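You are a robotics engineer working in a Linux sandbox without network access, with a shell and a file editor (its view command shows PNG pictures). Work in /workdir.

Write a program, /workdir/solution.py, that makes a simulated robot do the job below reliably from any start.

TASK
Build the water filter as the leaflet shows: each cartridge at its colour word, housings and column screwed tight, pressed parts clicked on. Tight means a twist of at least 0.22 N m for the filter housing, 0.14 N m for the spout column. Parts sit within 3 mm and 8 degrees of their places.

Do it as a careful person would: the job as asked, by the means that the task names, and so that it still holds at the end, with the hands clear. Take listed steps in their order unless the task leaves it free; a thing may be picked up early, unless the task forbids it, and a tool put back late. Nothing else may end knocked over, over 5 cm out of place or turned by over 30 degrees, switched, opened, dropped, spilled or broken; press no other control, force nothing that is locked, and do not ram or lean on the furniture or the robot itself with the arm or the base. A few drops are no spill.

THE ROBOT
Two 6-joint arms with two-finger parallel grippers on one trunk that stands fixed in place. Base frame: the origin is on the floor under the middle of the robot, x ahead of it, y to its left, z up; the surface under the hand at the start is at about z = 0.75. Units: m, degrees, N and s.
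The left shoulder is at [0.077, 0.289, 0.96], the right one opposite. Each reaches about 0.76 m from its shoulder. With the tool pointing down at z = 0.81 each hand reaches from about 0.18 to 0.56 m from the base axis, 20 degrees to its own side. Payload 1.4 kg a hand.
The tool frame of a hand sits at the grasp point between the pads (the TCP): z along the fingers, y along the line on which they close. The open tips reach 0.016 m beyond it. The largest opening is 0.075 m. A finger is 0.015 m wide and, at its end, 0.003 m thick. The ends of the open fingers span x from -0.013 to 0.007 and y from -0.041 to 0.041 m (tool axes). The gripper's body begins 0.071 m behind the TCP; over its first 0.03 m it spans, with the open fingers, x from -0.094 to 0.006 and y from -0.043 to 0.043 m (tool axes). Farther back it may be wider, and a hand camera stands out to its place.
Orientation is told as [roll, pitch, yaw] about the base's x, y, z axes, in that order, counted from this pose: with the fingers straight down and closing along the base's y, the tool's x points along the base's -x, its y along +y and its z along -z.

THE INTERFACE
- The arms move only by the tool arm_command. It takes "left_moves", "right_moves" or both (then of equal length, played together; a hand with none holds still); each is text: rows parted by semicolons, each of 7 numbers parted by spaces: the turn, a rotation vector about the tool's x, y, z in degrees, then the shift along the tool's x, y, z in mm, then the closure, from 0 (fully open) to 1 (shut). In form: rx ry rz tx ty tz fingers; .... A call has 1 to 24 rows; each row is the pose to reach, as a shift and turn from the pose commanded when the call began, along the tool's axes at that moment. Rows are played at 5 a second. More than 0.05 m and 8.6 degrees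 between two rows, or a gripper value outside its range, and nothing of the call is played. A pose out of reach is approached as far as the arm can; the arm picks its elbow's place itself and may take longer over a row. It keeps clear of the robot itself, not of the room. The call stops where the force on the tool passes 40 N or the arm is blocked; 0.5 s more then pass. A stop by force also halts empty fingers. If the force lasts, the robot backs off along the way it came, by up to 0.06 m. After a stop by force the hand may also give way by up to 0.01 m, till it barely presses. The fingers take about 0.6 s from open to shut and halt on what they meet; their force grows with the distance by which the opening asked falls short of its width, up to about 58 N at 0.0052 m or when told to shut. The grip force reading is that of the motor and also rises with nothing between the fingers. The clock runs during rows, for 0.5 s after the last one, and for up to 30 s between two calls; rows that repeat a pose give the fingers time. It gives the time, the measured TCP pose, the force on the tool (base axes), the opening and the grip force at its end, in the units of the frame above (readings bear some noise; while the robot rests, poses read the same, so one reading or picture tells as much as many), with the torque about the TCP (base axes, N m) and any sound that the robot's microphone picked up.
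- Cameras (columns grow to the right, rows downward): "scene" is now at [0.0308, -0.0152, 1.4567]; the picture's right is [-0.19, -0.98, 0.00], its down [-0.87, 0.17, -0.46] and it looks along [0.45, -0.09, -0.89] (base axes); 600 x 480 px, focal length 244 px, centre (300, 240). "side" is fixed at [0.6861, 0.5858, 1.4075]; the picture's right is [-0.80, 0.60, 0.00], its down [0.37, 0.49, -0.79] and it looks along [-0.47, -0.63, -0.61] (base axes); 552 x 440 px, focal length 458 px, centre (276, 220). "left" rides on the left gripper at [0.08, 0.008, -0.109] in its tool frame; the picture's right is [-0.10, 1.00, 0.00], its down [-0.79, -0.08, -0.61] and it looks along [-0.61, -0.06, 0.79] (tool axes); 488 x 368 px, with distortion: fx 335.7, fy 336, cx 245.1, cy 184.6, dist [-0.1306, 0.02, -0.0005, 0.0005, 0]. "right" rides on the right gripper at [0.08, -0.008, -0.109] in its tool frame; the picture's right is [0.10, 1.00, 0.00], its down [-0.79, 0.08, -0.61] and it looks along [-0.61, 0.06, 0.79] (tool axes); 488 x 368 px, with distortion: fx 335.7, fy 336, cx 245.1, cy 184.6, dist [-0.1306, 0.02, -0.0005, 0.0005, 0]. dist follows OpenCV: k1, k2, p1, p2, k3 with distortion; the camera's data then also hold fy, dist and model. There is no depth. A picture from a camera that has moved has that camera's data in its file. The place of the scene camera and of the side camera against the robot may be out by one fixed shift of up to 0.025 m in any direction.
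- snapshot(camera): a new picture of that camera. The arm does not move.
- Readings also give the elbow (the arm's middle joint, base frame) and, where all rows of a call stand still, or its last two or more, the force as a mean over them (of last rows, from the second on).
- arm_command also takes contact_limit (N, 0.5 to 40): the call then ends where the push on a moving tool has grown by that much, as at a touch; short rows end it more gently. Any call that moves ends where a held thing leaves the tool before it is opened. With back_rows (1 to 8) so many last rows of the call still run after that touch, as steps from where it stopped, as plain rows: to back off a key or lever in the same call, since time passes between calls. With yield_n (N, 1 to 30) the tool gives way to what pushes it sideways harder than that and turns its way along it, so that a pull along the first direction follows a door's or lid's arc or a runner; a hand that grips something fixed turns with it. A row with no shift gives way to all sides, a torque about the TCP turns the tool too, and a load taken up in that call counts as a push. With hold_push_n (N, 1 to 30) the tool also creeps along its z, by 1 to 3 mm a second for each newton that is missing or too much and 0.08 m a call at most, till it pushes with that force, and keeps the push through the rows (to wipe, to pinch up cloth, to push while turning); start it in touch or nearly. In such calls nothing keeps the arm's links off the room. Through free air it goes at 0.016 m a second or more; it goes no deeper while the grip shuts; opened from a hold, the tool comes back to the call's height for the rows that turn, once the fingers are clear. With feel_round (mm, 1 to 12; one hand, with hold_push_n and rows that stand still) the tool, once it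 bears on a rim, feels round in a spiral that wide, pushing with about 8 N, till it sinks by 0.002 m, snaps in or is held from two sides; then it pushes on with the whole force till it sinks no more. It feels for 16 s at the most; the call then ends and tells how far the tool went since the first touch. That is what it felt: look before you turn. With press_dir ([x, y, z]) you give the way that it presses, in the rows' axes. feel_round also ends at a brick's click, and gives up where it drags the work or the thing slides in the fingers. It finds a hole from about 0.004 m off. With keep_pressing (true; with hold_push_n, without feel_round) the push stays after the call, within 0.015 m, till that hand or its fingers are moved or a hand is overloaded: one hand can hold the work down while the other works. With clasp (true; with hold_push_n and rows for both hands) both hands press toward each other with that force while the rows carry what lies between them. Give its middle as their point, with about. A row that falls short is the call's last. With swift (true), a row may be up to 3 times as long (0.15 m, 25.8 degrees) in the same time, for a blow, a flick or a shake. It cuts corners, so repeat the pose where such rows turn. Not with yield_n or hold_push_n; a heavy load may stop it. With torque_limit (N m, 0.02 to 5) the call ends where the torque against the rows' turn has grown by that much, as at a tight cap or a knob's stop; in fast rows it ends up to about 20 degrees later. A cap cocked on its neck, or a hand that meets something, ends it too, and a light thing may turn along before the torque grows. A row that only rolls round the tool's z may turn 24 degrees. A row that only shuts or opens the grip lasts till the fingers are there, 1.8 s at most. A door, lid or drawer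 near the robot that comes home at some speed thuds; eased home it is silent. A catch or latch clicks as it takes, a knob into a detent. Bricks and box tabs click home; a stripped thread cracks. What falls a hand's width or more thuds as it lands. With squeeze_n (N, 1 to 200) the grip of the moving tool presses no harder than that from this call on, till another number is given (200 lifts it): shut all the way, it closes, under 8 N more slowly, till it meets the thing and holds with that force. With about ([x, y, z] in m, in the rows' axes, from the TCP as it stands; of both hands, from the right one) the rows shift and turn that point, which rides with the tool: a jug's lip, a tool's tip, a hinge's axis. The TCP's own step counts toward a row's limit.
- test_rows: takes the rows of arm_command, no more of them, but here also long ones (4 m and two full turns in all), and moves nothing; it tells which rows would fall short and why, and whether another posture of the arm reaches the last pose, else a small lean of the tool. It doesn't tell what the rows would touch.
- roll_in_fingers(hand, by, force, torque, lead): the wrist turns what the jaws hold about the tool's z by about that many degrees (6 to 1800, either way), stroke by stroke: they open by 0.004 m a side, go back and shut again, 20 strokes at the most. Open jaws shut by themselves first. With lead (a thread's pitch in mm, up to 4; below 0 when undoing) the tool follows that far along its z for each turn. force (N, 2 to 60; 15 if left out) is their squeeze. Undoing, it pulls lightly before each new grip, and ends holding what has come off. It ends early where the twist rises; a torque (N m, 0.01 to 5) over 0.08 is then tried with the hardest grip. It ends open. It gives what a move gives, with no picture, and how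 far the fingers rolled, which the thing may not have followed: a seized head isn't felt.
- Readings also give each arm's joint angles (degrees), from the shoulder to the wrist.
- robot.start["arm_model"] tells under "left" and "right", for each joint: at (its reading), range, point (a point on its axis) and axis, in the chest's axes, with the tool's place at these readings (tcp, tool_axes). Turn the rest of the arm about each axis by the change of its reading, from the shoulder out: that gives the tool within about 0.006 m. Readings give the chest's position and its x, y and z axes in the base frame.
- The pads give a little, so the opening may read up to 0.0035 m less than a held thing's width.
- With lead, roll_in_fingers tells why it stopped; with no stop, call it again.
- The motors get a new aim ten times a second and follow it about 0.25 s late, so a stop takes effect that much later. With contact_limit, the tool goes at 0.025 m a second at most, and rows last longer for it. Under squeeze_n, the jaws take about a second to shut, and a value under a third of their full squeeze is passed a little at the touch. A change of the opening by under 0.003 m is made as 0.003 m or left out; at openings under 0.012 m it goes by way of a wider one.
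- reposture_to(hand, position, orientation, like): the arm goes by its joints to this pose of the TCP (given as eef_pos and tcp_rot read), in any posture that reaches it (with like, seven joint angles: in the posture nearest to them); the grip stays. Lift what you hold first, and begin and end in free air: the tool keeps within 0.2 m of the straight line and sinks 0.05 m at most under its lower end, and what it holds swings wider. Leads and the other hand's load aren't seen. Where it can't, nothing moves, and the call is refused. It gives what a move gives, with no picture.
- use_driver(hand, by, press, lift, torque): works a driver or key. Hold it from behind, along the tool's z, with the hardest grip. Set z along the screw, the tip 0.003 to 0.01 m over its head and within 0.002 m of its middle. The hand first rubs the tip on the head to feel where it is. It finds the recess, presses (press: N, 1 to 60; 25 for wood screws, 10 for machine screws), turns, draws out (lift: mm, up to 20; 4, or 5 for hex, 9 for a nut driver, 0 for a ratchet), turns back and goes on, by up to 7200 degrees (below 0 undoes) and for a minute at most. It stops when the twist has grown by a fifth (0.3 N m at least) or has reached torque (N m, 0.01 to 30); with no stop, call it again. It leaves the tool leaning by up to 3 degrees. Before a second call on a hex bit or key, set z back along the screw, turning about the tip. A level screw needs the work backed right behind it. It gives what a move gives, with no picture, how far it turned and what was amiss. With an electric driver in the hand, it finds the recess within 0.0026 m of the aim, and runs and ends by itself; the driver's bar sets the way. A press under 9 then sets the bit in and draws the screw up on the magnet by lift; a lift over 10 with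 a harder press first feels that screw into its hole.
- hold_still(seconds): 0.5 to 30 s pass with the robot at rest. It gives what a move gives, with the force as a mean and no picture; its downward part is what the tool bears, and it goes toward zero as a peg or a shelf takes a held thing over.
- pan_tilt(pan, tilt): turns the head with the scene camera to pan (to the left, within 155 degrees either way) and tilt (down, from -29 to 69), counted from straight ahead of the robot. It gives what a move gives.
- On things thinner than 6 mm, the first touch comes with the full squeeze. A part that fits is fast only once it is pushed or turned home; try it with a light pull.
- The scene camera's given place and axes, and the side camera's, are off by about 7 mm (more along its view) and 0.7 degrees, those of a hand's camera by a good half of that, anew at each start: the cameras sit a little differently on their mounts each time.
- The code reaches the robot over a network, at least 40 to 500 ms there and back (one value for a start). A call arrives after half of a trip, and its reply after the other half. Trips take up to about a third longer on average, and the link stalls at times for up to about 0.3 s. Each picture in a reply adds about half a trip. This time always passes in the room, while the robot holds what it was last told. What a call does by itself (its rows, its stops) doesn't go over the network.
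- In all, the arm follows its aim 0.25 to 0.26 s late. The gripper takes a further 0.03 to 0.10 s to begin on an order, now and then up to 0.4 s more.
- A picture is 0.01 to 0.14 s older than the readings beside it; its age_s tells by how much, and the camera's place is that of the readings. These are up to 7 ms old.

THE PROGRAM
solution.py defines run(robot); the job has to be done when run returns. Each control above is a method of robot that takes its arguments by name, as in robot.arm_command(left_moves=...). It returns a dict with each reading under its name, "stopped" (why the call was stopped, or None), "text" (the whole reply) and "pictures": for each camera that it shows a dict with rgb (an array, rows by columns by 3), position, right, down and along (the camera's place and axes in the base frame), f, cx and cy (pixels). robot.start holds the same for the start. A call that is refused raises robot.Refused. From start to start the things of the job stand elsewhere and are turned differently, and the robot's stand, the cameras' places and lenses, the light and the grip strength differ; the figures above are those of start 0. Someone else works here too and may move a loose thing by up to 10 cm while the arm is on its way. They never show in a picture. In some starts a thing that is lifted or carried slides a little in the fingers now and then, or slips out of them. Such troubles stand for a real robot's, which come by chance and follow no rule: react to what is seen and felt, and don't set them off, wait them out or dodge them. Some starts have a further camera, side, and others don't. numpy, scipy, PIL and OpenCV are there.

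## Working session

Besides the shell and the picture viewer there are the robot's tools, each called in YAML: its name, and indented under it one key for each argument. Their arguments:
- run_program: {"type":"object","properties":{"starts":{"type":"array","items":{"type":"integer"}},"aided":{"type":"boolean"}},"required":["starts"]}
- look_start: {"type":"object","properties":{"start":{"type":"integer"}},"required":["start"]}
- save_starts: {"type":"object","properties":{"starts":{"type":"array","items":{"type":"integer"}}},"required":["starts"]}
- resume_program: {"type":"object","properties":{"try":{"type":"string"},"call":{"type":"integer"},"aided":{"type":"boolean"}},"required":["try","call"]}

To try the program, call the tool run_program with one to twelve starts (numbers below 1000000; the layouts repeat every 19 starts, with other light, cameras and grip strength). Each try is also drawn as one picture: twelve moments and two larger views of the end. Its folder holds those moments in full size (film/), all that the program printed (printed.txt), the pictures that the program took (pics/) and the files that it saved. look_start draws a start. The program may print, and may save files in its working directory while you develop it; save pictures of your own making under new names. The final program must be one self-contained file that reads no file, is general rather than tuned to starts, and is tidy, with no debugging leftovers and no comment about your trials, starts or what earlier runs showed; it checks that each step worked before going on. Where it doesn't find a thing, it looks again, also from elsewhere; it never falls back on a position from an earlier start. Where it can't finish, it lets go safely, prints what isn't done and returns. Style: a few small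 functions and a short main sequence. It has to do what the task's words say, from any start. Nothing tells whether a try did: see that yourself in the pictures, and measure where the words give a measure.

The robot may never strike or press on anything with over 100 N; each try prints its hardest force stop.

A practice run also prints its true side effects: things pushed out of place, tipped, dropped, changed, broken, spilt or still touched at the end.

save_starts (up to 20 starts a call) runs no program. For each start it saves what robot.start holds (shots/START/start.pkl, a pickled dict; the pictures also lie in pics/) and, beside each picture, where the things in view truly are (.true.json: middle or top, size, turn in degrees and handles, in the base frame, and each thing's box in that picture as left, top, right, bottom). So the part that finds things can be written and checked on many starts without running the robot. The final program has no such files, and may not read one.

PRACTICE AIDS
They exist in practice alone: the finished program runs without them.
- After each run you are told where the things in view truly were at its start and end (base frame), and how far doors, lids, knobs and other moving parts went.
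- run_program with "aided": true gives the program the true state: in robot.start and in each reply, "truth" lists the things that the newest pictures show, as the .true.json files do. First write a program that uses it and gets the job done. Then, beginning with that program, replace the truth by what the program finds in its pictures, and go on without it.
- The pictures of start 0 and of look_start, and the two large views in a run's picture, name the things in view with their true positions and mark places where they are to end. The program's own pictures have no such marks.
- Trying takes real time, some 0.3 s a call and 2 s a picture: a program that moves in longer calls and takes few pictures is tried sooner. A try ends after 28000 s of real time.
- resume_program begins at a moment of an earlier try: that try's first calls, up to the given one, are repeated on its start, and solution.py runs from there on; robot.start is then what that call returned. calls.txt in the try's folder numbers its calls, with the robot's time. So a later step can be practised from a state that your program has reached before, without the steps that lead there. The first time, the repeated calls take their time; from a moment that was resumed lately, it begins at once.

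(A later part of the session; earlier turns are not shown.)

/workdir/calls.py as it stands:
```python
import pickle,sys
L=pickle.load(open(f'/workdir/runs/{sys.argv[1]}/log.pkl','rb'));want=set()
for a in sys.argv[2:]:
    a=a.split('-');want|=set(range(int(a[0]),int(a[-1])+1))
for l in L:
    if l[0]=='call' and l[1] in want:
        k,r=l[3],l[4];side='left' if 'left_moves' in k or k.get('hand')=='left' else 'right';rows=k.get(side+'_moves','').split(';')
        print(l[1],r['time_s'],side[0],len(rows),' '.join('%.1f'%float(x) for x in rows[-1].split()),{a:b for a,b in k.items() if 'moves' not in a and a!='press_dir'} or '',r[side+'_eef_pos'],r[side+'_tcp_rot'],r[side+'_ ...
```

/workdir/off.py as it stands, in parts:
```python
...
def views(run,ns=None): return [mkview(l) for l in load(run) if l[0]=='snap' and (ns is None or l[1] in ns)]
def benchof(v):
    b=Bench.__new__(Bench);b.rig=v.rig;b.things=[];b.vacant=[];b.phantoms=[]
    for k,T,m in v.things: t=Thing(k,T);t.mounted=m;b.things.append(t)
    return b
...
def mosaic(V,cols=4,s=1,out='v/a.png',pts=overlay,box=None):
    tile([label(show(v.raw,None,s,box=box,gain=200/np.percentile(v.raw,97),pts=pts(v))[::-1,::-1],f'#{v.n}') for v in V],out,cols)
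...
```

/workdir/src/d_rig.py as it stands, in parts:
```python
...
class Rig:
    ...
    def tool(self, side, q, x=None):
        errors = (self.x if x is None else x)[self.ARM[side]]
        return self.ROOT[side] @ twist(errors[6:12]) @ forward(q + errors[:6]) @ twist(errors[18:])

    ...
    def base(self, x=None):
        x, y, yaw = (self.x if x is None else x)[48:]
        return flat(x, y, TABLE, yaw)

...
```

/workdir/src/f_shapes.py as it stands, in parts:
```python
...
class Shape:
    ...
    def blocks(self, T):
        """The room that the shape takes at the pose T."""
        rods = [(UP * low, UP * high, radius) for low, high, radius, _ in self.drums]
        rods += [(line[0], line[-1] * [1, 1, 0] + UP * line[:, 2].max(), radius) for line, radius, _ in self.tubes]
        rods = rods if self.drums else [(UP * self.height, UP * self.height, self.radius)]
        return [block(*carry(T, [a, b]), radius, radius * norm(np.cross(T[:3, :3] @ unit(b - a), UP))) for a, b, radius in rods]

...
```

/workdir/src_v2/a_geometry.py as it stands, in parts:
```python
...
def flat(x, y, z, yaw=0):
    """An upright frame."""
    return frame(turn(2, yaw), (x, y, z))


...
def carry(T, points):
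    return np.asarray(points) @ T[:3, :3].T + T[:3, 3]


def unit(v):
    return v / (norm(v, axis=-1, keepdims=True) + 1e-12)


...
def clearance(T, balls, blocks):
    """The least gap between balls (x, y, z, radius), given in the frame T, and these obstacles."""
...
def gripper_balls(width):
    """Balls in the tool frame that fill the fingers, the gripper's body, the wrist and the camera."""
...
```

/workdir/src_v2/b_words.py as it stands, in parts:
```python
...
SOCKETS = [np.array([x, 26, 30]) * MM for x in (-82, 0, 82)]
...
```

```bash
cd /workdir && cat > t11.py <<'E'
from off import *
for s in (58,61,65,66,68):
    run='024_start%d'%s;V=views(run);end=[np.array(t['centre']) for t in V[-1].truth if 'seal' in t['name']]
    for i,v in enumerate(V):
        for kind,T0,T,q,pose in v.fits:
            if kind=='seal' and T[2,3]>.79:
                tr=min((t for t in v.truth if 'seal' in t['name']),key=lambda t:-t['centre'][2]);b=[t for t in v.truth if 'base' in t['name']][0]
                B=v.rig.base();Bt=flat(*b['centre'][:2],.75,rad(b['yaw']))@flat(0,-.003,0)
                mine=carry(inv(B),carry(T,[0,0,.002]));true=carry(inv(Bt),tr['centre'])
                nx=V[i+1];t2=min((t for t in nx.truth if 'seal' in t['name']),key=lambda t:norm(np.array(t['centre'][:2])-tr['centre'][:2]))
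                k=np.argmin([norm(S[:2]-true[:2]) for S in SOCKETS]);after=carry(inv(Bt),t2['centre'])-SOCKETS[k]
                g=carry(inv(B),v.tool[:3,3])-mine
                print(s,v.n,'err',(true-mine)*1000,'tilt mine %.0f true'%np.degrees(np.arccos(T[2,2])),tr['tilt'],'grip dir',unit(g[:2]),'after',after*1000,t2['tilt'],tr['size'])
E
python3 t11.py; python3 - <<'E'
from off import *
out=[]
for s in (61,66):
    V=views('024_start%d'%s)
    for i,v in enumerate(V):
        if any(f[0]=='seal' and f[2][2,3]>.79 for f in v.fits): out+=[v,V[i+1]]
mosaic(out,4,1.6,'v/a.png',box=(100,40,390,250))
E
```

```text
58 90 err [ 2.29  8.34 -2.33] tilt mine 10 true 2 grip dir [-1.  0.] after [-25.  91. -28.] 0 [0.056, 0.056, 0.004]
58 96 err [ 2.05  6.77 -7.25] tilt mine 9 true 8 grip dir [-1.   -0.03] after [ -6. -51.   2.] 0 [0.056, 0.056, 0.004]
58 110 err [-0.11  0.99 -0.6 ] tilt mine 1 true 1 grip dir [-0.98 -0.2 ] after [-0.  1.  2.] 0 [0.056, 0.056, 0.004]
58 125 err [0.1  0.97 0.  ] tilt mine 1 true 1 grip dir [-0.92 -0.39] after [ 4.  1. 13.] 23 [0.056, 0.056, 0.004]
58 196 err [ 4.35  6.85 -1.76] tilt mine 2 true 3 grip dir [-0.86 -0.52] after [82. -1.  2.] 0 [0.056, 0.056, 0.004]
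58 200 err [ 1.3   3.4  -2.21] tilt mine 1 true 1 grip dir [-0.87 -0.5 ] after [ 0.  5. 13.] 22 [0.056, 0.056, 0.004]
61 88 err [-0.24  0.21 -1.51] tilt mine 1 true 1 grip dir [-0.88 -0.48] after [-0.  1. 10.] 16 [0.056, 0.056, 0.004]
61 110 err [ 0.57 -0.09 -0.06] tilt mine 3 true 1 grip dir [-0.78 -0.63] after [-1. -0.  2.] 0 [0.056, 0.056, 0.004]
61 125 err [-2.08  0.26 -0.01] tilt mine 7 true 6 grip dir [-0.75 -0.66] after [-1. -3. 29.] 0 [0.056, 0.056, 0.004]
61 127 err [-2.16  0.93 -1.65] tilt mine 1 true 0 grip dir [-0.75 -0.67] after [-1.  1. 11.] 19 [0.056, 0.056, 0.004]
65 102 err [ 0.23  0.5  -2.47] tilt mine 2 true 2 grip dir [0.99 0.14] after [-2.69 -0.12 12.  ] 21 [0.056, 0.056, 0.004]
65 131 err [ 2.4   4.54 -0.16] tilt mine 0 true 2 grip dir [-0.9  -0.43] after [ 1.41  3.96 12.  ] 21 [0.056, 0.056, 0.004]
65 167 err [-1.2   2.96  0.83] tilt mine 2 true 2 grip dir [0.89 0.46] after [-0.89  0.37 11.  ] 18 [0.056, 0.056, 0.004]
66 87 err [-0.66  0.15 -1.63] tilt mine 1 true 2 grip dir [-0.87 -0.49] after [ 2.  1. 13.] 23 [0.056, 0.056, 0.004]
66 107 err [-0.69  1.43  0.32] tilt mine 3 true 2 grip dir [0.86 0.51] after [-2. -2. 12.] 21 [0.056, 0.056, 0.004]
66 127 err [0.59 2.14 0.77] tilt mine 1 true 0 grip dir [-0.7  -0.72] after [-1.39 -1.45 12.  ] 20 [0.056, 0.056, 0.004]
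68 87 err [1.23 0.88 0.53] tilt mine 4 true 4 grip dir [-0.78 -0.62] after [ 1.  0. 11.] 18 [0.056, 0.056, 0.004]
68 110 err [-0.06  1.66  1.16] tilt mine 4 true 4 grip dir [0.83 0.56] after [-2. -2. 12.] 21 [0.056, 0.056, 0.004]
68 137 err [-0.37  1.47  1.06] tilt mine 1 true 1 grip dir [-0.52 -0.85] after [ 1.  1. 10.] 17 [0.056, 0.056, 0.004]
```

View /workdir/v/a.png

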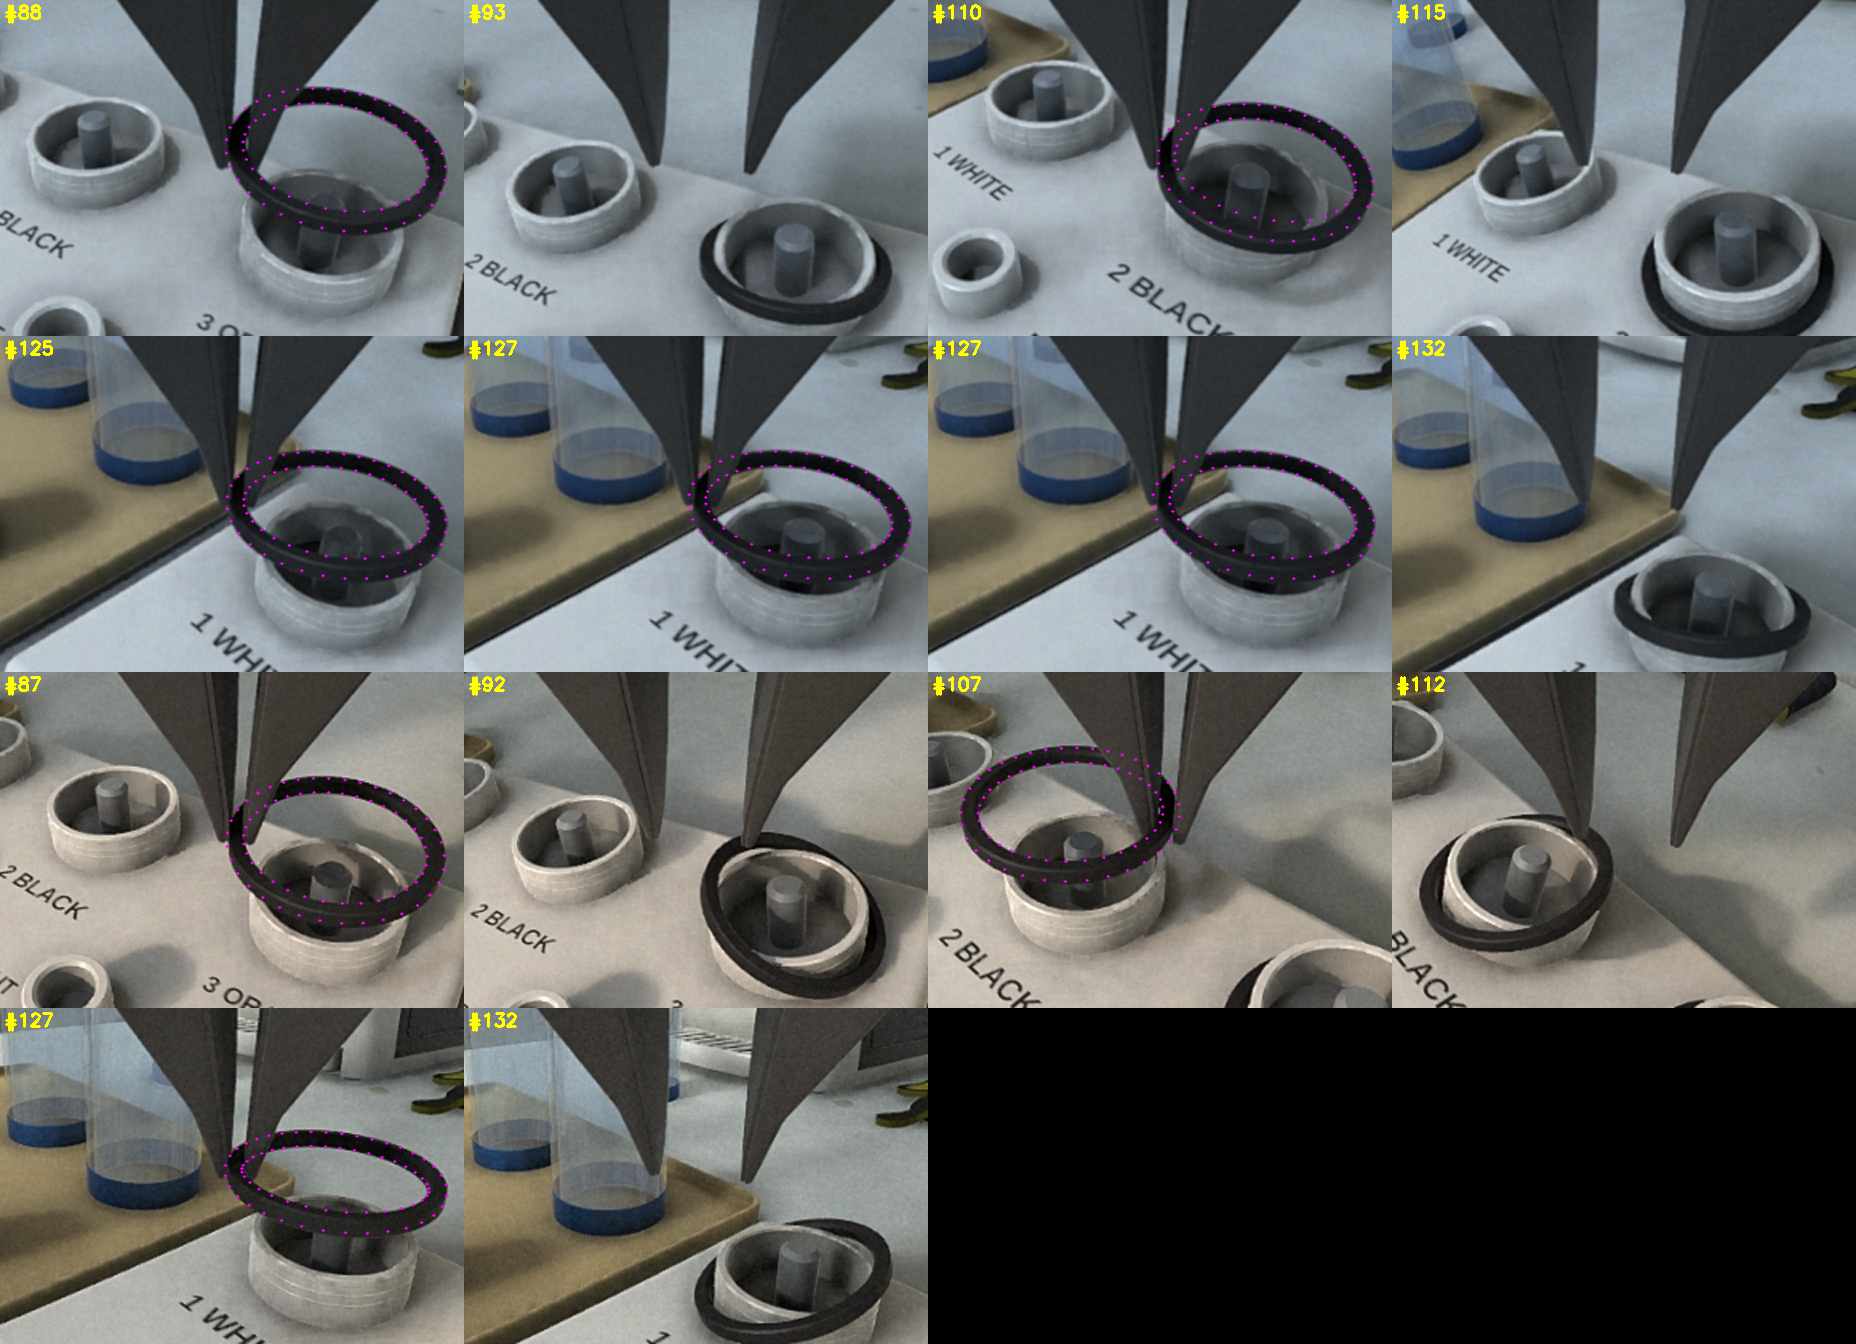

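```bash
cd /workdir && sed -n 1,105p runs/024_start58/dev.txt | grep -v "found\|VAR\|  width" | cut -c1-140
```

```text
  find_base right True [ 0.6 -0.1] False
  cal 1 True [-0.2 -0.1 -0.4 -1.7  4.3 -1.4]
  cal 2 True [ 0.4 -0.3  0.1 -0.5 -1.1 -1.1]
  cal 3 True [ 0.1 -0.1  0.3 -0.7  0.2  1.1]
  cal 4 True [ 0.2  0.1 -0.2  0.8  0.1  1.1]
  cal 5 True [ 0.1 -0.   0.  -0.5 -0.6  0. ]
  find_base left True [ 0.5 -0.1] False
  cal 1 True [ 0.8  0.4  0.1  6.6 -2.3 -1.4]
  cal 2 True [-0.5  0.1  0.5 -0.4  0.6  0.2]
  cal 3 True [ 0.  -0.2 -0.1  0.5 -0.5  0.3]
  cal 3 True [0.1 0.1 0.  1.  0.4 0.5]
  cal 4 True [-0.1  0.4 -0.2  0.2 -3.4 -3. ]
  cal 5 True [-0.   0.1  0.   1.1  1.7  0.2]
MARK 79 t=173 step 0 seal cpu 91
  plan seal [ 652. -184.  759.] 0.7 right direct p34 y11 p34 y10 level -1
    #82 fit seal  q 0.53 seen 1.00 [-0.6 -1.3  0. ] [ 8.   2.  -6.9] z 751.8
  plan seal [ 592. -337.  759.] 0.0 right direct p20 y-4 p20 y10 level -1
    #84 fit seal  q 0.62 seen 0.93 [-0.7  1.  -0.1] [-1.4  0.3  2.8] z 761.5
   at grasp [-0.2 -0.1  0.  -4.   0.5  0.3]
    #90 fit seal held q 0.32 seen 0.81 [-5.6 -8.2  0.1] [-1.6  2.7  3.9] z 818.4
    base True [ 0.1 -0.4 -0.3]
  MISHAP the seal could not be brought to its place
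  MISHAP the seal could not be brought to its place
    #96 fit seal held q 0.53 seen 0.75 [2.4 8.2 0.7] [-0.1  0.7  3.6] z 801.3
   put down [ 0.2 -0.1 -0.2  2.7 -1.5  7.8]
  plan seal [ 660. -182.  752.] 2.6 right direct p33 y26 p34 y-20 level -1
    #104 fit seal  q 0.61 seen 1.00 [-1.  -0.6  0.1] [ 2.8 -0.1 -1.2] z 750.6
   at grasp [-0.1 -0.5  0.1  0.3  1.6 -0.4]
    #110 fit seal held q 0.61 seen 0.81 [ 0.4  0.6 -0. ] [-2.9  0.4 -0.1] z 807.6
    base True [-0.1  0.1  0. ]
    release [-0.1  0.4  0.1 -0.2 -0.7 16.6]
    truth (0, [0.78, 0.785])
    base True [0.  0.7 0.5]
    seal flat 0.94 hang 0.49 240
MARK 115 t=254 step 0 seal cpu 95
  plan seal [504. -39. 780.] 0.0 right direct p20 y30 p20 y19 level -1
    #117 fit seal  q 0.69 seen 0.93 [ 0.1  0.3 -0. ] [ 9.7 -0.4  0.2] z 780.2
  plan seal [514. -40. 780.] 0.0 right direct p20 y30 p20 y19 level -1
    #119 fit seal  q 0.68 seen 0.99 [-0.6  0.1 -0. ] [ 1.5 -1.3 -0.4] z 779.9
   at grasp [-0.2  0.1 -0.1  0.6  0.  -1.5]
    #125 fit seal held q 0.65 seen 0.81 [-1.5  0.8 -0. ] [-1.2  0.3  1.7] z 817.0
    base True [-0.1 -0.3  0.1]
    release [10.   0.5 -0.2 -1.8 -0.5 12.4]
    truth (23, [0.779, 0.807])
    base True [ 0.2 -1.8 -0.4]
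    seal flat 0.38 hang 0.73 30
    pinch right p20 y32
    base True [-0.1  0.6  0.8]
    seal flat 0.40 hang 0.94 120
    pinch left p48 y-59
   #143 327s  stopped in row 7 (left hand): the held thing left the tool; the commanded pose is now the  
  MISHAP stopped in row 7 (left hand): the held thing left the tool; the commanded pose is now the measured one
    base True [-0.3  0.9 -1. ]
    seal flat 0.24 hang 0.84 105
    pinch left p48 y-59
   #152 350s  stopped in row 6 (left hand): the held thing left the tool; the commanded pose is now the  
  MISHAP stopped in row 6 (left hand): the held thing left the tool; the commanded pose is now the measured one
    base True [-0.3  0.5 -0.7]
    seal flat 0.19 hang 0.85 105
    pinch left p48 y-59
   #162 369s  stopped in row 4 (left hand): the held thing left the tool; the commanded pose is now the  
  MISHAP stopped in row 4 (left hand): the held thing left the tool; the commanded pose is now the measured one
    base True [-0.2  0.4 -0.3]
    seal flat 0.19 hang 0.87 105
    pinch left p48 y-59
    base True [0.5 2.6 5. ]
    seal flat 0.93 hang 0.54 165
MARK 174 t=394 step 0 seal cpu 98
  plan seal [ 588. -518.  759.] 0.2 right direct p27 y-37 p27 y26 level -1
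    #178 fit seal  q 0.64 seen 0.64 [ 0.4  0.1 -0. ] [0.8 2.9 3.6] z 762.3
```

```bash
cd /workdir && sed -n '105,$p' runs/024_start58/dev.txt | grep -v "found\|VAR lay\|VAR pinch\|  width .*(" | cut -c1-150; python3 off.py 024_start58 90,96,138,167,196,200,205,207 4 .95
```

```text
    #178 fit seal  q 0.64 seen 0.64 [ 0.4  0.1 -0. ] [0.8 2.9 3.6] z 762.3
   at grasp [-0.1  0.7  0.1  2.8  0.8  3.1]
   width 11.9 of 4.3
  MISHAP the fingers missed the seal
  plan seal [ 589. -515.  762.] 0.3 right direct p27 y-7 p27 y26 level -1
    #190 fit seal  q 0.64 seen 1.00 [ 0.3  0.3 -0. ] [ 2.2  0.1 -0.1] z 762.2
   at grasp [ 0.  -0.2  0.1 -1.4  0.3 -1.1]
   width 4.4 of 4.3
    #196 fit seal held q 0.67 seen 0.75 [-0.5 -0.8  0.1] [-1.5  1.2  1.6] z 825.8
    base False [0. 0. 0.]
    base True [ 0.1 -2.4 -3.5]
    #200 fit seal held q 0.64 seen 0.75 [ 0.7  0.1 -0. ] [-0.5 -0.1  0.4] z 815.2
    base True [ 0.1 -1.6 -0.2]
    release [ 6.4 -0.5 -0.1  0.5  0.7 16. ]
    truth (22, [0.776, 0.809])
    base True [-0.  -1.6 -0.1]
    seal flat 0.11 hang 0.40 120
    base True [-0.1  2.8  0.5]
    seal flat 0.15 hang 0.44 120
    base True [ 0.  -0.8 -0.9]
    seal flat 0.00 hang 0.28 105
    base True [-0.1  0.3  0.8]
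    seal flat 0.29 hang 0.52 120
    pinch left p34 y-14
   #214 495s  stopped in row 8 (left hand): the force on the tool passed its limit at 40 N (the readings 
  MISHAP stopped in row 8 (left hand): the force on the tool passed its limit at 40 N (the readings are from after the stop); the commanded pose is no
    base True [-0.2  0.4 -0.5]
    seal flat 0.00 hang 0.00 345
    base True [ 0.3 -0.7  0.1]
    seal flat 0.16 hang 0.60 105
    pinch right p41 y76
    base True [ 0.3 -0.2  1.4]
    seal flat 0.93 hang 0.53 315
MARK 231 t=537 step 0 column cpu 101
  plan column [ 522. -473.  754.] 0.2 right direct p20 y-20 p20 y31 level 34
    #234 fit column  q 0.53 seen 0.93 [-0.1 -0.  -0. ] [-1.7  2.2 -0.6] z 753.1
    #237 fit column  q 0.49 seen 1.00 [-0.1 -0.2 -0. ] [ 0.4  1.  -0.7] z 753.0
   at grasp [ 0.   0.4  0.4  2.  -0.6 -0.1]
   width 28.9 of 30.0
    #242 fit column held q 0.33 seen 0.80 [ 1.  -4.1 -0. ] [0.2 0.8 2.6] z 806.6
    base True [-0.2 -0.  -1.7]
     peck tries 2 miss [-0.1 -0.8] depth 3.9
    thread height 7.1 lift 0.2
  strokes right p10 y86 140 level 42
    base True [-0.4  1.8  1.1]
    #254 fit column  q 0.58 seen 1.00 [-0.2 -0.3  0. ] [ 0.2  0.5 -1.6] z 784.4
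    stroke False 0..140 turned 185 False [-0.03, 0.07, 0.06] [-2.  -0.5 -1.3] 
    stroke False 0..140 turned 324 False [-0.05, 0.1, 0.03] [-2.  -0.7  1.7] 
    stroke False 0..140 turned 464 False [-0.02, 0.08, 0.08] [-0.6  1.1  1.3] 
    stroke False 0..140 turned 604 False [0.08, -0.08, 0.02] [-0.3  1.9  0.3] 
    stroke False 0..140 turned 744 False [0.02, 0.02, 0.02] [ 0.1  1.9 -1. ] 
    stroke False 0..140 turned 884 False [-0.03, 0.01, 0.03] [ 0.5  3.7 -1.7] 
    stroke False 0..140 turned 1023 False [-0.07, 0.06, 0.07] [ 0.4  2.4 -0.2] 
    stroke False 0..52 turned 1075 True [-0.13, -0.04, -0.11] [ 0.4  1.8 -2.3] 
    stroke True 52..64 turned 1088 True [-0.06, 0.05, -0.08] [ 0.6  1.3 -0.8] 
    VAR most 0.9
      static 0 0.0 -0.02 [-1.9, -0.3, -0.1]  None None
      static 2 0.5 0.25 [-1.4, 0.0, -0.1]  None None
      static 4 0.7 0.59 [1.8, 1.4, -0.5]  None None
      static 6 0.9 0.8 [2.9, -0.1, -0.9]  None None
      static 9 3.5 0.92 [1.0, 0.6, -1.2]  None None
    base True [ 0.1  0.  -0.4]
    #292 fit column  q 0.47 seen 1.00 [-0.1  0.1 -0. ] [-0. -0. -0.] z 780.0
MARK 292 t=697 step 0 knob cpu 103
  plan knob [ 393. -460.  754.] 0.4 right direct p27 y-26 p27 y9 level 5
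    #294 fit knob  q 0.58 seen 1.00 [0. 0. 0.] [-3.   2.4  1.2] z 754.9
    #297 fit knob  q 0.38 seen 1.00 [0.  0.1 0. ] [ 0.1 -0.1  1.4] z 755.1
   at grasp [ 0.   0.1  0.1  0.8 -0.1  0.2]
   width 24.8 of 26.0
    #301 fit knob held q 0.37 seen 0.66 [0.  0.5 0. ] [-1.  -0.1  0.6] z 802.3
    base True [ 0.2 -1.1 -1.3]
     peck tries 4 miss [ 0.2 -0.3] depth -2.6
     peck tries 1 miss [0.  0.7] depth -2.6
     peck tries 1 miss [-0.1  0.7] depth 7.5
    push 3 [0, 0] 1.8  [0.3, -0.2, 7.0] [-0.02, 0.06, 0.01]
    push 9 [0, 0] 0.7  [-1.1, -0.2, 12.2] [0.04, 0.0, -0.02]
    push 14 [0, 0] -0.2  [-1.7, 0.3, 16.6] [0.05, -0.01, -0.04]
   #316 748s   {'heard': 'snap'}
    push 20 [0, 0] -3.6 snap [-0.8, -0.3, 21.8] [0.06, -0.04, 0.0]
    eased [-0.2 -0.1 -0.4  1.2 -0.4  1. ]
    base True [-0.   1.2  0.6]
    #321 fit knob  q 0.59 seen 1.00 [-0.3 -0.1  0. ] [0.2 0.1 0.4] z 780.4
MARK 321 t=756 step 0 spout cpu 104
  plan spout [ 496. -530.  754.] 0.2 right direct p20 y0 p20 y1 level 46
    #323 fit spout  q 0.55 seen 0.74 [-0.  -0.   1.1] [2.  2.5 0. ] z 753.7
    #326 fit spout  q 0.56 seen 0.95 [ 0.   0.  -0.5] [-1.6 -0.3  1.3] z 755.0
   at grasp [-0.1  0.   0.   2.2  0.4  5. ]
   width 7.8 of 8.4
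    #331 fit spout held q 0.46 seen 0.68 [-0.5  0.5 -0.2] [-0.5  0.4  1.8] z 866.5
    base True [ 0.  -1.2  0.1]
    #331 fit column  q 0.42 seen 0.50 [-0.2  0.   0. ] [-1.9 -0.  -0.3] z 779.7
     peck tries 1 miss [-0.3 -0.3] depth 7.9
   #334 785s   {'heard': 'snap'}
    push 3 [0, 0] -1.4 snap [3.1, 1.0, 4.7] [-0.1, 0.24, 0.0]
    eased [-0.1 -0.1 -0.  -1.2  0.6 -0.7]
    base True [-0.2  1.3  0.8]
    #339 fit spout  q 0.48 seen 0.79 [-0.6  0.1 -0.7] [ 0.1  0.4 -0.6] z 839.4
END 341 t=800 cpu 105
[90, 96, 167, 196, 200, 205, 207]
```

View /workdir/v/a.png

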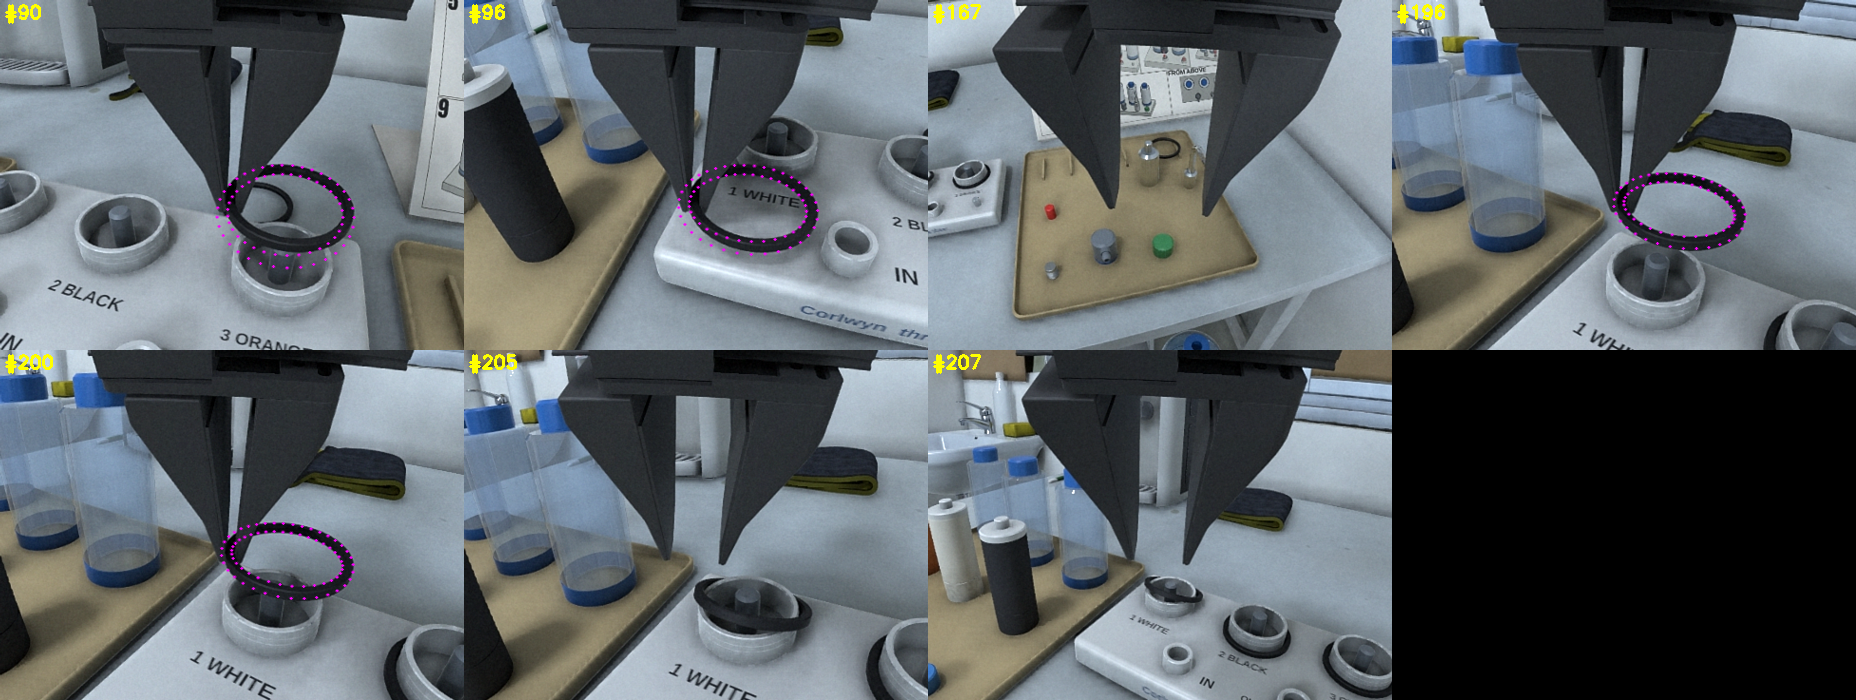

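```bash
cd /workdir && python3 calls.py 024_start58 212-215; grep "stopped\|MISHAP\|static\|stroke True\|VAR most\|push\|peck\|plan [kcs][nop]" runs/024_start61/dev.txt | cut -c1-150 | head -70
```

```text
212 486.3 r 17 20.3 8.5 80.0 326.5 105.1 -217.5 0.7  [0.2591, -0.4218, 0.9956] [0.3, -8.9, -17.9] [0.8, -0.7, 0.5] 0.0211 0.0 
213 492.2 l 24 18.2 -23.9 27.5 -100.1 -552.6 168.0 0.7  [0.5712, -0.0517, 0.8418] [-1.6, -39.8, -14.7] [0.6, -0.3, -0.9] 0.0211 0.1 
214 494.8 l 9 0.1 -0.0 0.9 23.3 0.8 23.4 0.7  [0.5709, -0.0515, 0.8178] [-1.5, -40.3, -15.0] [-0.1, -0.9, 0.6] 0.0211 0.0 stopped in row 8 (left hand): the force on the tool passed i
215 496.2 r 2 -0.4 -0.2 -0.6 -4.1 0.4 2.1 0.7  [0.2601, -0.4212, 0.9943] [0.4, -8.7, -17.6] [-0.5, 0.7, -0.6] 0.0211 0.1 
  plan column [ 444. -316.  754.] 0.2 right direct p20 y-2 p20 y47 level 34
  plan column [ 304. -278.  754.] 2.2 right direct p20 y-70 p20 y47 level 42
  plan column [ 293. -264.  754.] 0.8 right direct p10 y-51 p10 y47 level 34
  MISHAP the fingers missed the column
  plan column [ 288. -265.  753.] 1.1 right direct p27 y-36 p27 y47 level 34
  plan column [ 274. -265.  754.] 0.2 right direct p20 y-6 p20 y47 level 34
  plan column [ 266. -280.  753.] 0.3 right direct p10 y-9 p10 y47 level 34
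  plan column [ 267. -290.  754.] 0.2 right direct p20 y-12 p20 y47 level 34
  MISHAP the fingers missed the column
  plan column [ 269. -289.  753.] 0.9 right direct p10 y3 p10 y47 level 34
  MISHAP the fingers missed the column
  plan column [ 271. -297.  753.] 0.8 right direct p10 y-29 p10 y47 level 34
  plan column [ 304. -278.  754.] 2.2 right direct p20 y-70 p20 y47 level 42
  plan column [ 291. -264.  754.] 0.8 right direct p10 y-51 p10 y47 level 34
  MISHAP the fingers missed the column
  plan column [ 289. -267.  753.] 1.4 right direct p10 y-82 p10 y47 level 34
  plan column [ 299. -260.  754.] 1.1 right direct p10 y70 p10 y47 level 34
  plan column [ 314. -254.  754.] 0.6 right direct p10 y55 p10 y47 level 34
  MISHAP the fingers missed the column
  plan column [ 317. -250.  752.] 0.8 right direct p20 y-34 p20 y47 level 34
```

```bash
cd /workdir && grep -n "found column\|found spout\|found elbow\|found strainer\|MISSING" runs/024_start61/dev.txt | head -12; sed -n '/step 0 column/,$p' runs/024_start61/dev.txt | head -24 | cut -c1-150; tail -22 runs/024_start61/dev.txt | cut -c1-200; python3 - <<'E'
from off import *
V=views('024_start61');n=[v.n for v in V];print(n)
mosaic([v for v in V if 143<=v.n<=175][:12],4,.95,'v/a.png')
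E
```

```text
27:  found column 0.50 [ 444. -316.  754.] 0
28:  found elbow 0.57 [ 321. -302.  754.] 180
29:  found strainer 0.52 [ 306. -236.  754.] 0
30:  found spout 0.43 [ 418. -440.  754.] 180
89:  MISSING column 0.20 [ 329.  -234.   753.7]
90:  MISSING column 0.17 [384.5 -79.5 753.7]
91:  found column 0.20 [ 304. -278.  754.] 0
122:  MISSING column 0.14 [ 386.7 -169.5  753.7]
123:  MISSING column 0.17 [384.5 -79.5 753.7]
124:  found column 0.20 [ 304. -278.  754.] 0
MARK 140 t=312 step 0 column cpu 100
  plan column [ 444. -316.  754.] 0.2 right direct p20 y-2 p20 y47 level 34
    #143 fit column  q 0.04 seen 0.94 [-0. -0. -0.] [ 0.2 -1.5 -0.1] z 753.6
  NOT THERE
  MISSING column 0.20 [ 329.  -234.   753.7]
  MISSING column 0.17 [384.5 -79.5 753.7]
  found column 0.20 [ 304. -278.  754.] 0
  plan column [ 304. -278.  754.] 2.2 right direct p20 y-70 p20 y47 level 42
    #258 fit column  q 0.26 seen 0.86 [ 0. -0.  0.] [-10.9  13.7  -0. ] z 753.7
  plan column [ 293. -264.  754.] 0.8 right direct p10 y-51 p10 y47 level 34
    #260 fit column  q 0.27 seen 1.00 [ 0.  0. -0.] [-4.5 -1.7 -0.2] z 753.5
    #263 fit column  q 0.18 seen 1.00 [ 0.  0. -0.] [1.8 0.5 0.5] z 754.2
   at grasp [ 0.4  0.1 -0.1 -0.3 -0.7  0.4]
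   width 0.0 of 30.0
  MISHAP the fingers missed the column
  plan column [ 288. -265.  753.] 1.1 right direct p27 y-36 p27 y47 level 34
    #273 fit column  q 0.24 seen 0.82 [ 0.  0. -0.] [-14.2   0.8  -0.1] z 753.6
  plan column [ 274. -265.  754.] 0.2 right direct p20 y-6 p20 y47 level 34
    #275 fit column  q 0.21 seen 0.88 [ 0. -0.  0.] [ -7.9 -14.9  -0.4] z 753.3
  plan column [ 266. -280.  753.] 0.3 right direct p10 y-9 p10 y47 level 34
    #277 fit column  q 0.22 seen 1.00 [0.  0.1 0. ] [  1.6 -10.1   0.2] z 753.9
  plan column [ 267. -290.  754.] 0.2 right direct p20 y-12 p20 y47 level 34
    #279 fit column  q 0.23 seen 1.00 [-0. -0. -0.] [ 1.7  0.3 -0.9] z 752.8
    #282 fit column  q 0.18 seen 1.00 [ 0.  -0.1 -0. ] [-0.9  0.2 -0.3] z 753.4
    #417 fit column  q 0.26 seen 0.88 [ 0.  0. -0.] [-12.1  13.8   0.7] z 754.4
  plan column [ 291. -264.  754.] 0.8 right direct p10 y-51 p10 y47 level 34
    #419 fit column  q 0.23 seen 1.00 [-0. -0. -0.] [-3.5 -1.9  0.2] z 753.9
    #422 fit column  q 0.21 seen 1.00 [ 0.  0. -0.] [ 1.1 -1.5 -0.7] z 753.0
   at grasp [ 0.1 -0.  -0.1  1.4  1.5 -1.1]
   width 0.0 of 30.0
  MISHAP the fingers missed the column
  plan column [ 289. -267.  753.] 1.4 right direct p10 y-82 p10 y47 level 34
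    #432 fit column  q 0.25 seen 0.97 [ 0.  0. -0.] [ 9.7  7.3 -0. ] z 753.7
  plan column [ 299. -260.  754.] 1.1 right direct p10 y70 p10 y47 level 34
    #435 fit column  q 0.27 seen 1.00 [-0.  0.  0.] [15.   6.3  0.6] z 754.3
  plan column [ 314. -254.  754.] 0.6 right direct p10 y55 p10 y47 level 34
    #437 fit column  q 0.21 seen 1.00 [-0.1 -0.  -0. ] [1.6 1.  0.1] z 753.8
    #440 fit column  q 0.25 seen 1.00 [ 0. -0.  0.] [ 2.2  2.  -1.9] z 751.8
   at grasp [ 0.2 -0.2  0.  -0.6 -1.4 -0.2]
   width 0.0 of 30.0
  MISHAP the fingers missed the column
  plan column [ 317. -250.  752.] 0.8 right direct p20 y-34 p20 y47 level 34
    #451 fit column  q 0.05 seen 0.81 [-0.1 -0.  -0. ] [-16.6   2.7   0. ] z 753.7
  NOT THERE
   #458 965s   {'right hand out of reach, approached as far as the arm can': "row 9 (row 9: the arm would meet the robot's body; short by 0.007 m and 5.0 degrees)"}
END 465 t=973 cpu 132
[2, 4, 6, 8, 10, 13, 15, 17, 20, 22, 24, 26, 28, 30, 33, 35, 37, 39, 42, 44, 46, 48, 50, 53, 55, 57, 60, 62, 64, 66, 68, 70, 73, 75, 77, 79, 82, 88, 93, 100, 102, 104, 110, 115, 117, 119, 125, 127, 132, 140, 143, 145, 147, 149, 151, 153, 155, 157, 160, 162, 164, 166, 168, 170, 173, 175, 177, 179, 182, 184, 187, 189, 191, 193, 196, 198, 200, 202, 205, 207, 210, 212, 214, 216, 218, 221, 223, 225, 227, 231, 233, 236, 238, 240, 242, 244, 246, 249, 251, 253, 255, 258, 260, 263, 273, 275, 277, 279, 282, 292, 295, 305, 307, 309, 311, 314, 316, 319, 321, 323, 325, 327, 329, 332, 334, 336, 338, 341, 343, 346, 348, 350, 352, 355, 357, 359, 361, 364, 366, 369, 371, 373, 375, 377, 380, 382, 384, 386, 390, 392, 395, 397, 399, 401, 403, 405, 408, 410, 412, 414, 417, 419, 422, 432, 435, 437, 440, 451, 453, 455, 457]
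```

View /workdir/v/a.png

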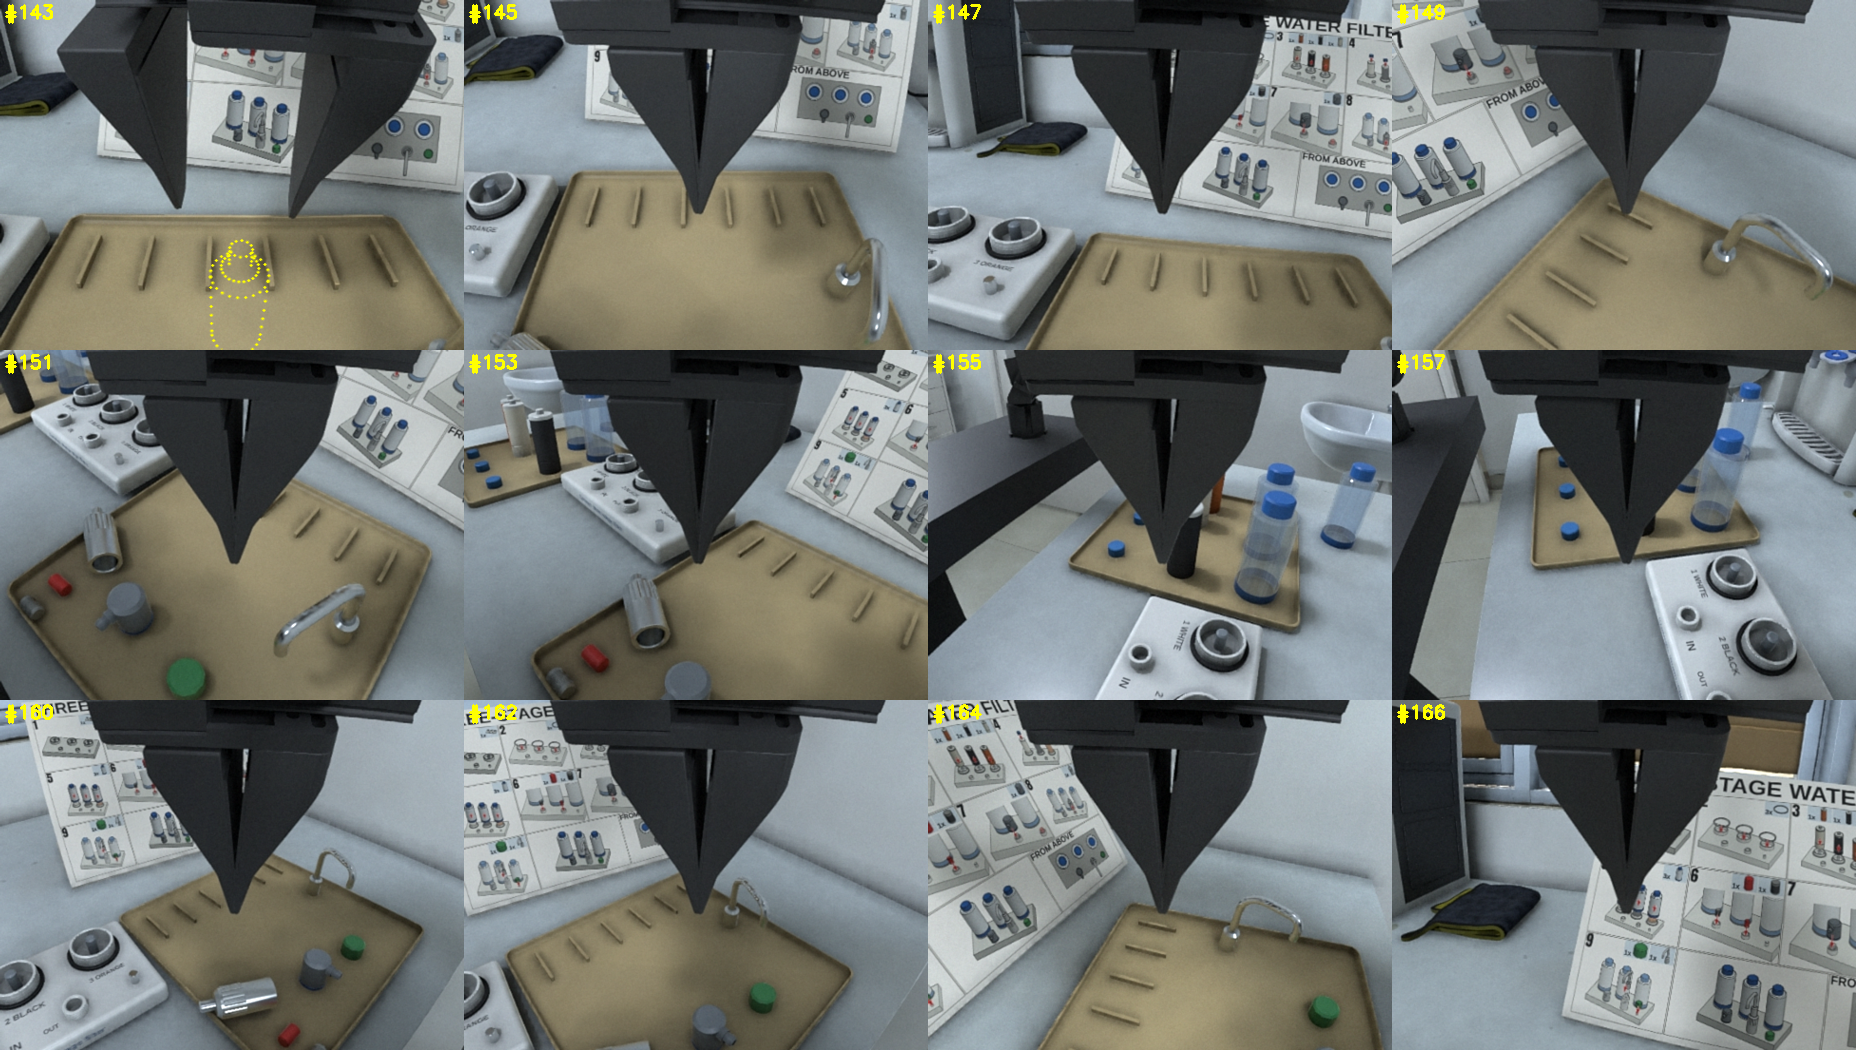

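```bash
cd /workdir && sed -n '/MARK/,/step 0 column/p' runs/024_start61/dev.txt | grep "plan\|fit seal  \|at grasp\|ROUTE" | cut -c1-140; python3 - <<'E'
from off import *
V=views('024_start61',{79,82,88,102,104,110,117,119})
mosaic(V,4,.95,'v/a.png')
for v in V:
    b=benchof(v);col=[t for t in b.things if t.kind=='column'][0]
    print(v.n,[(t['name'][:14],t['centre'],t['tilt']) for t in v.truth if 'limiter' in t['name']],'cam',(v.pose[:3,3]*1000).round(),'gap %.1f'%(clearance(v.tool,gripper_balls(.02),col.shape.blocks(col.pose()))*1000))
E
```

```text
  plan seal [ 510. -245.  759.] 0.0 right direct p20 y7 p20 y23 level -1
    #82 fit seal  q 0.67 seen 0.97 [-0.6  0.1  0. ] [-2.9  1.5  2.4] z 761.1
   at grasp [-0.   0.2  0.   1.5 -0.3  1.4]
  plan seal [ 510. -334.  759.] 0.0 right direct p20 y-4 p20 y32 level -1
    #102 fit seal  q 0.75 seen 0.47 [-1.1 -0.7  0.1] [-12.   14.7   1.9] z 760.6
  plan seal [ 499. -320.  761.] 0.1 right direct p21 y-18 p20 y32 level -1
    #104 fit seal  q 0.73 seen 0.61 [1.3 2.3 0. ] [-1.8  1.9  2.9] z 763.5
   at grasp [ 0.2  0.1 -0.   1.3 -1.4 -0.2]
  plan seal [ 510. -428.  759.] 0.0 right direct p20 y-16 p20 y40 level -1
    #117 fit seal  q 0.67 seen 0.99 [-1.6  0.8 -0.1] [-6.9 17.   2.8] z 761.5
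  plan seal [ 504. -410.  762.] 0.0 right direct p19 y-14 p20 y40 level -1
    #119 fit seal  q 0.68 seen 0.93 [-0.5 -0.7  0. ] [1.  1.4 0.4] z 761.9
   at grasp [-0.2 -0.4 -0.   0.7  0.7 -2.3]Traceback (most recent call last):
  File "<stdin>", line 5, in <module>
IndexError: list index out of range
```

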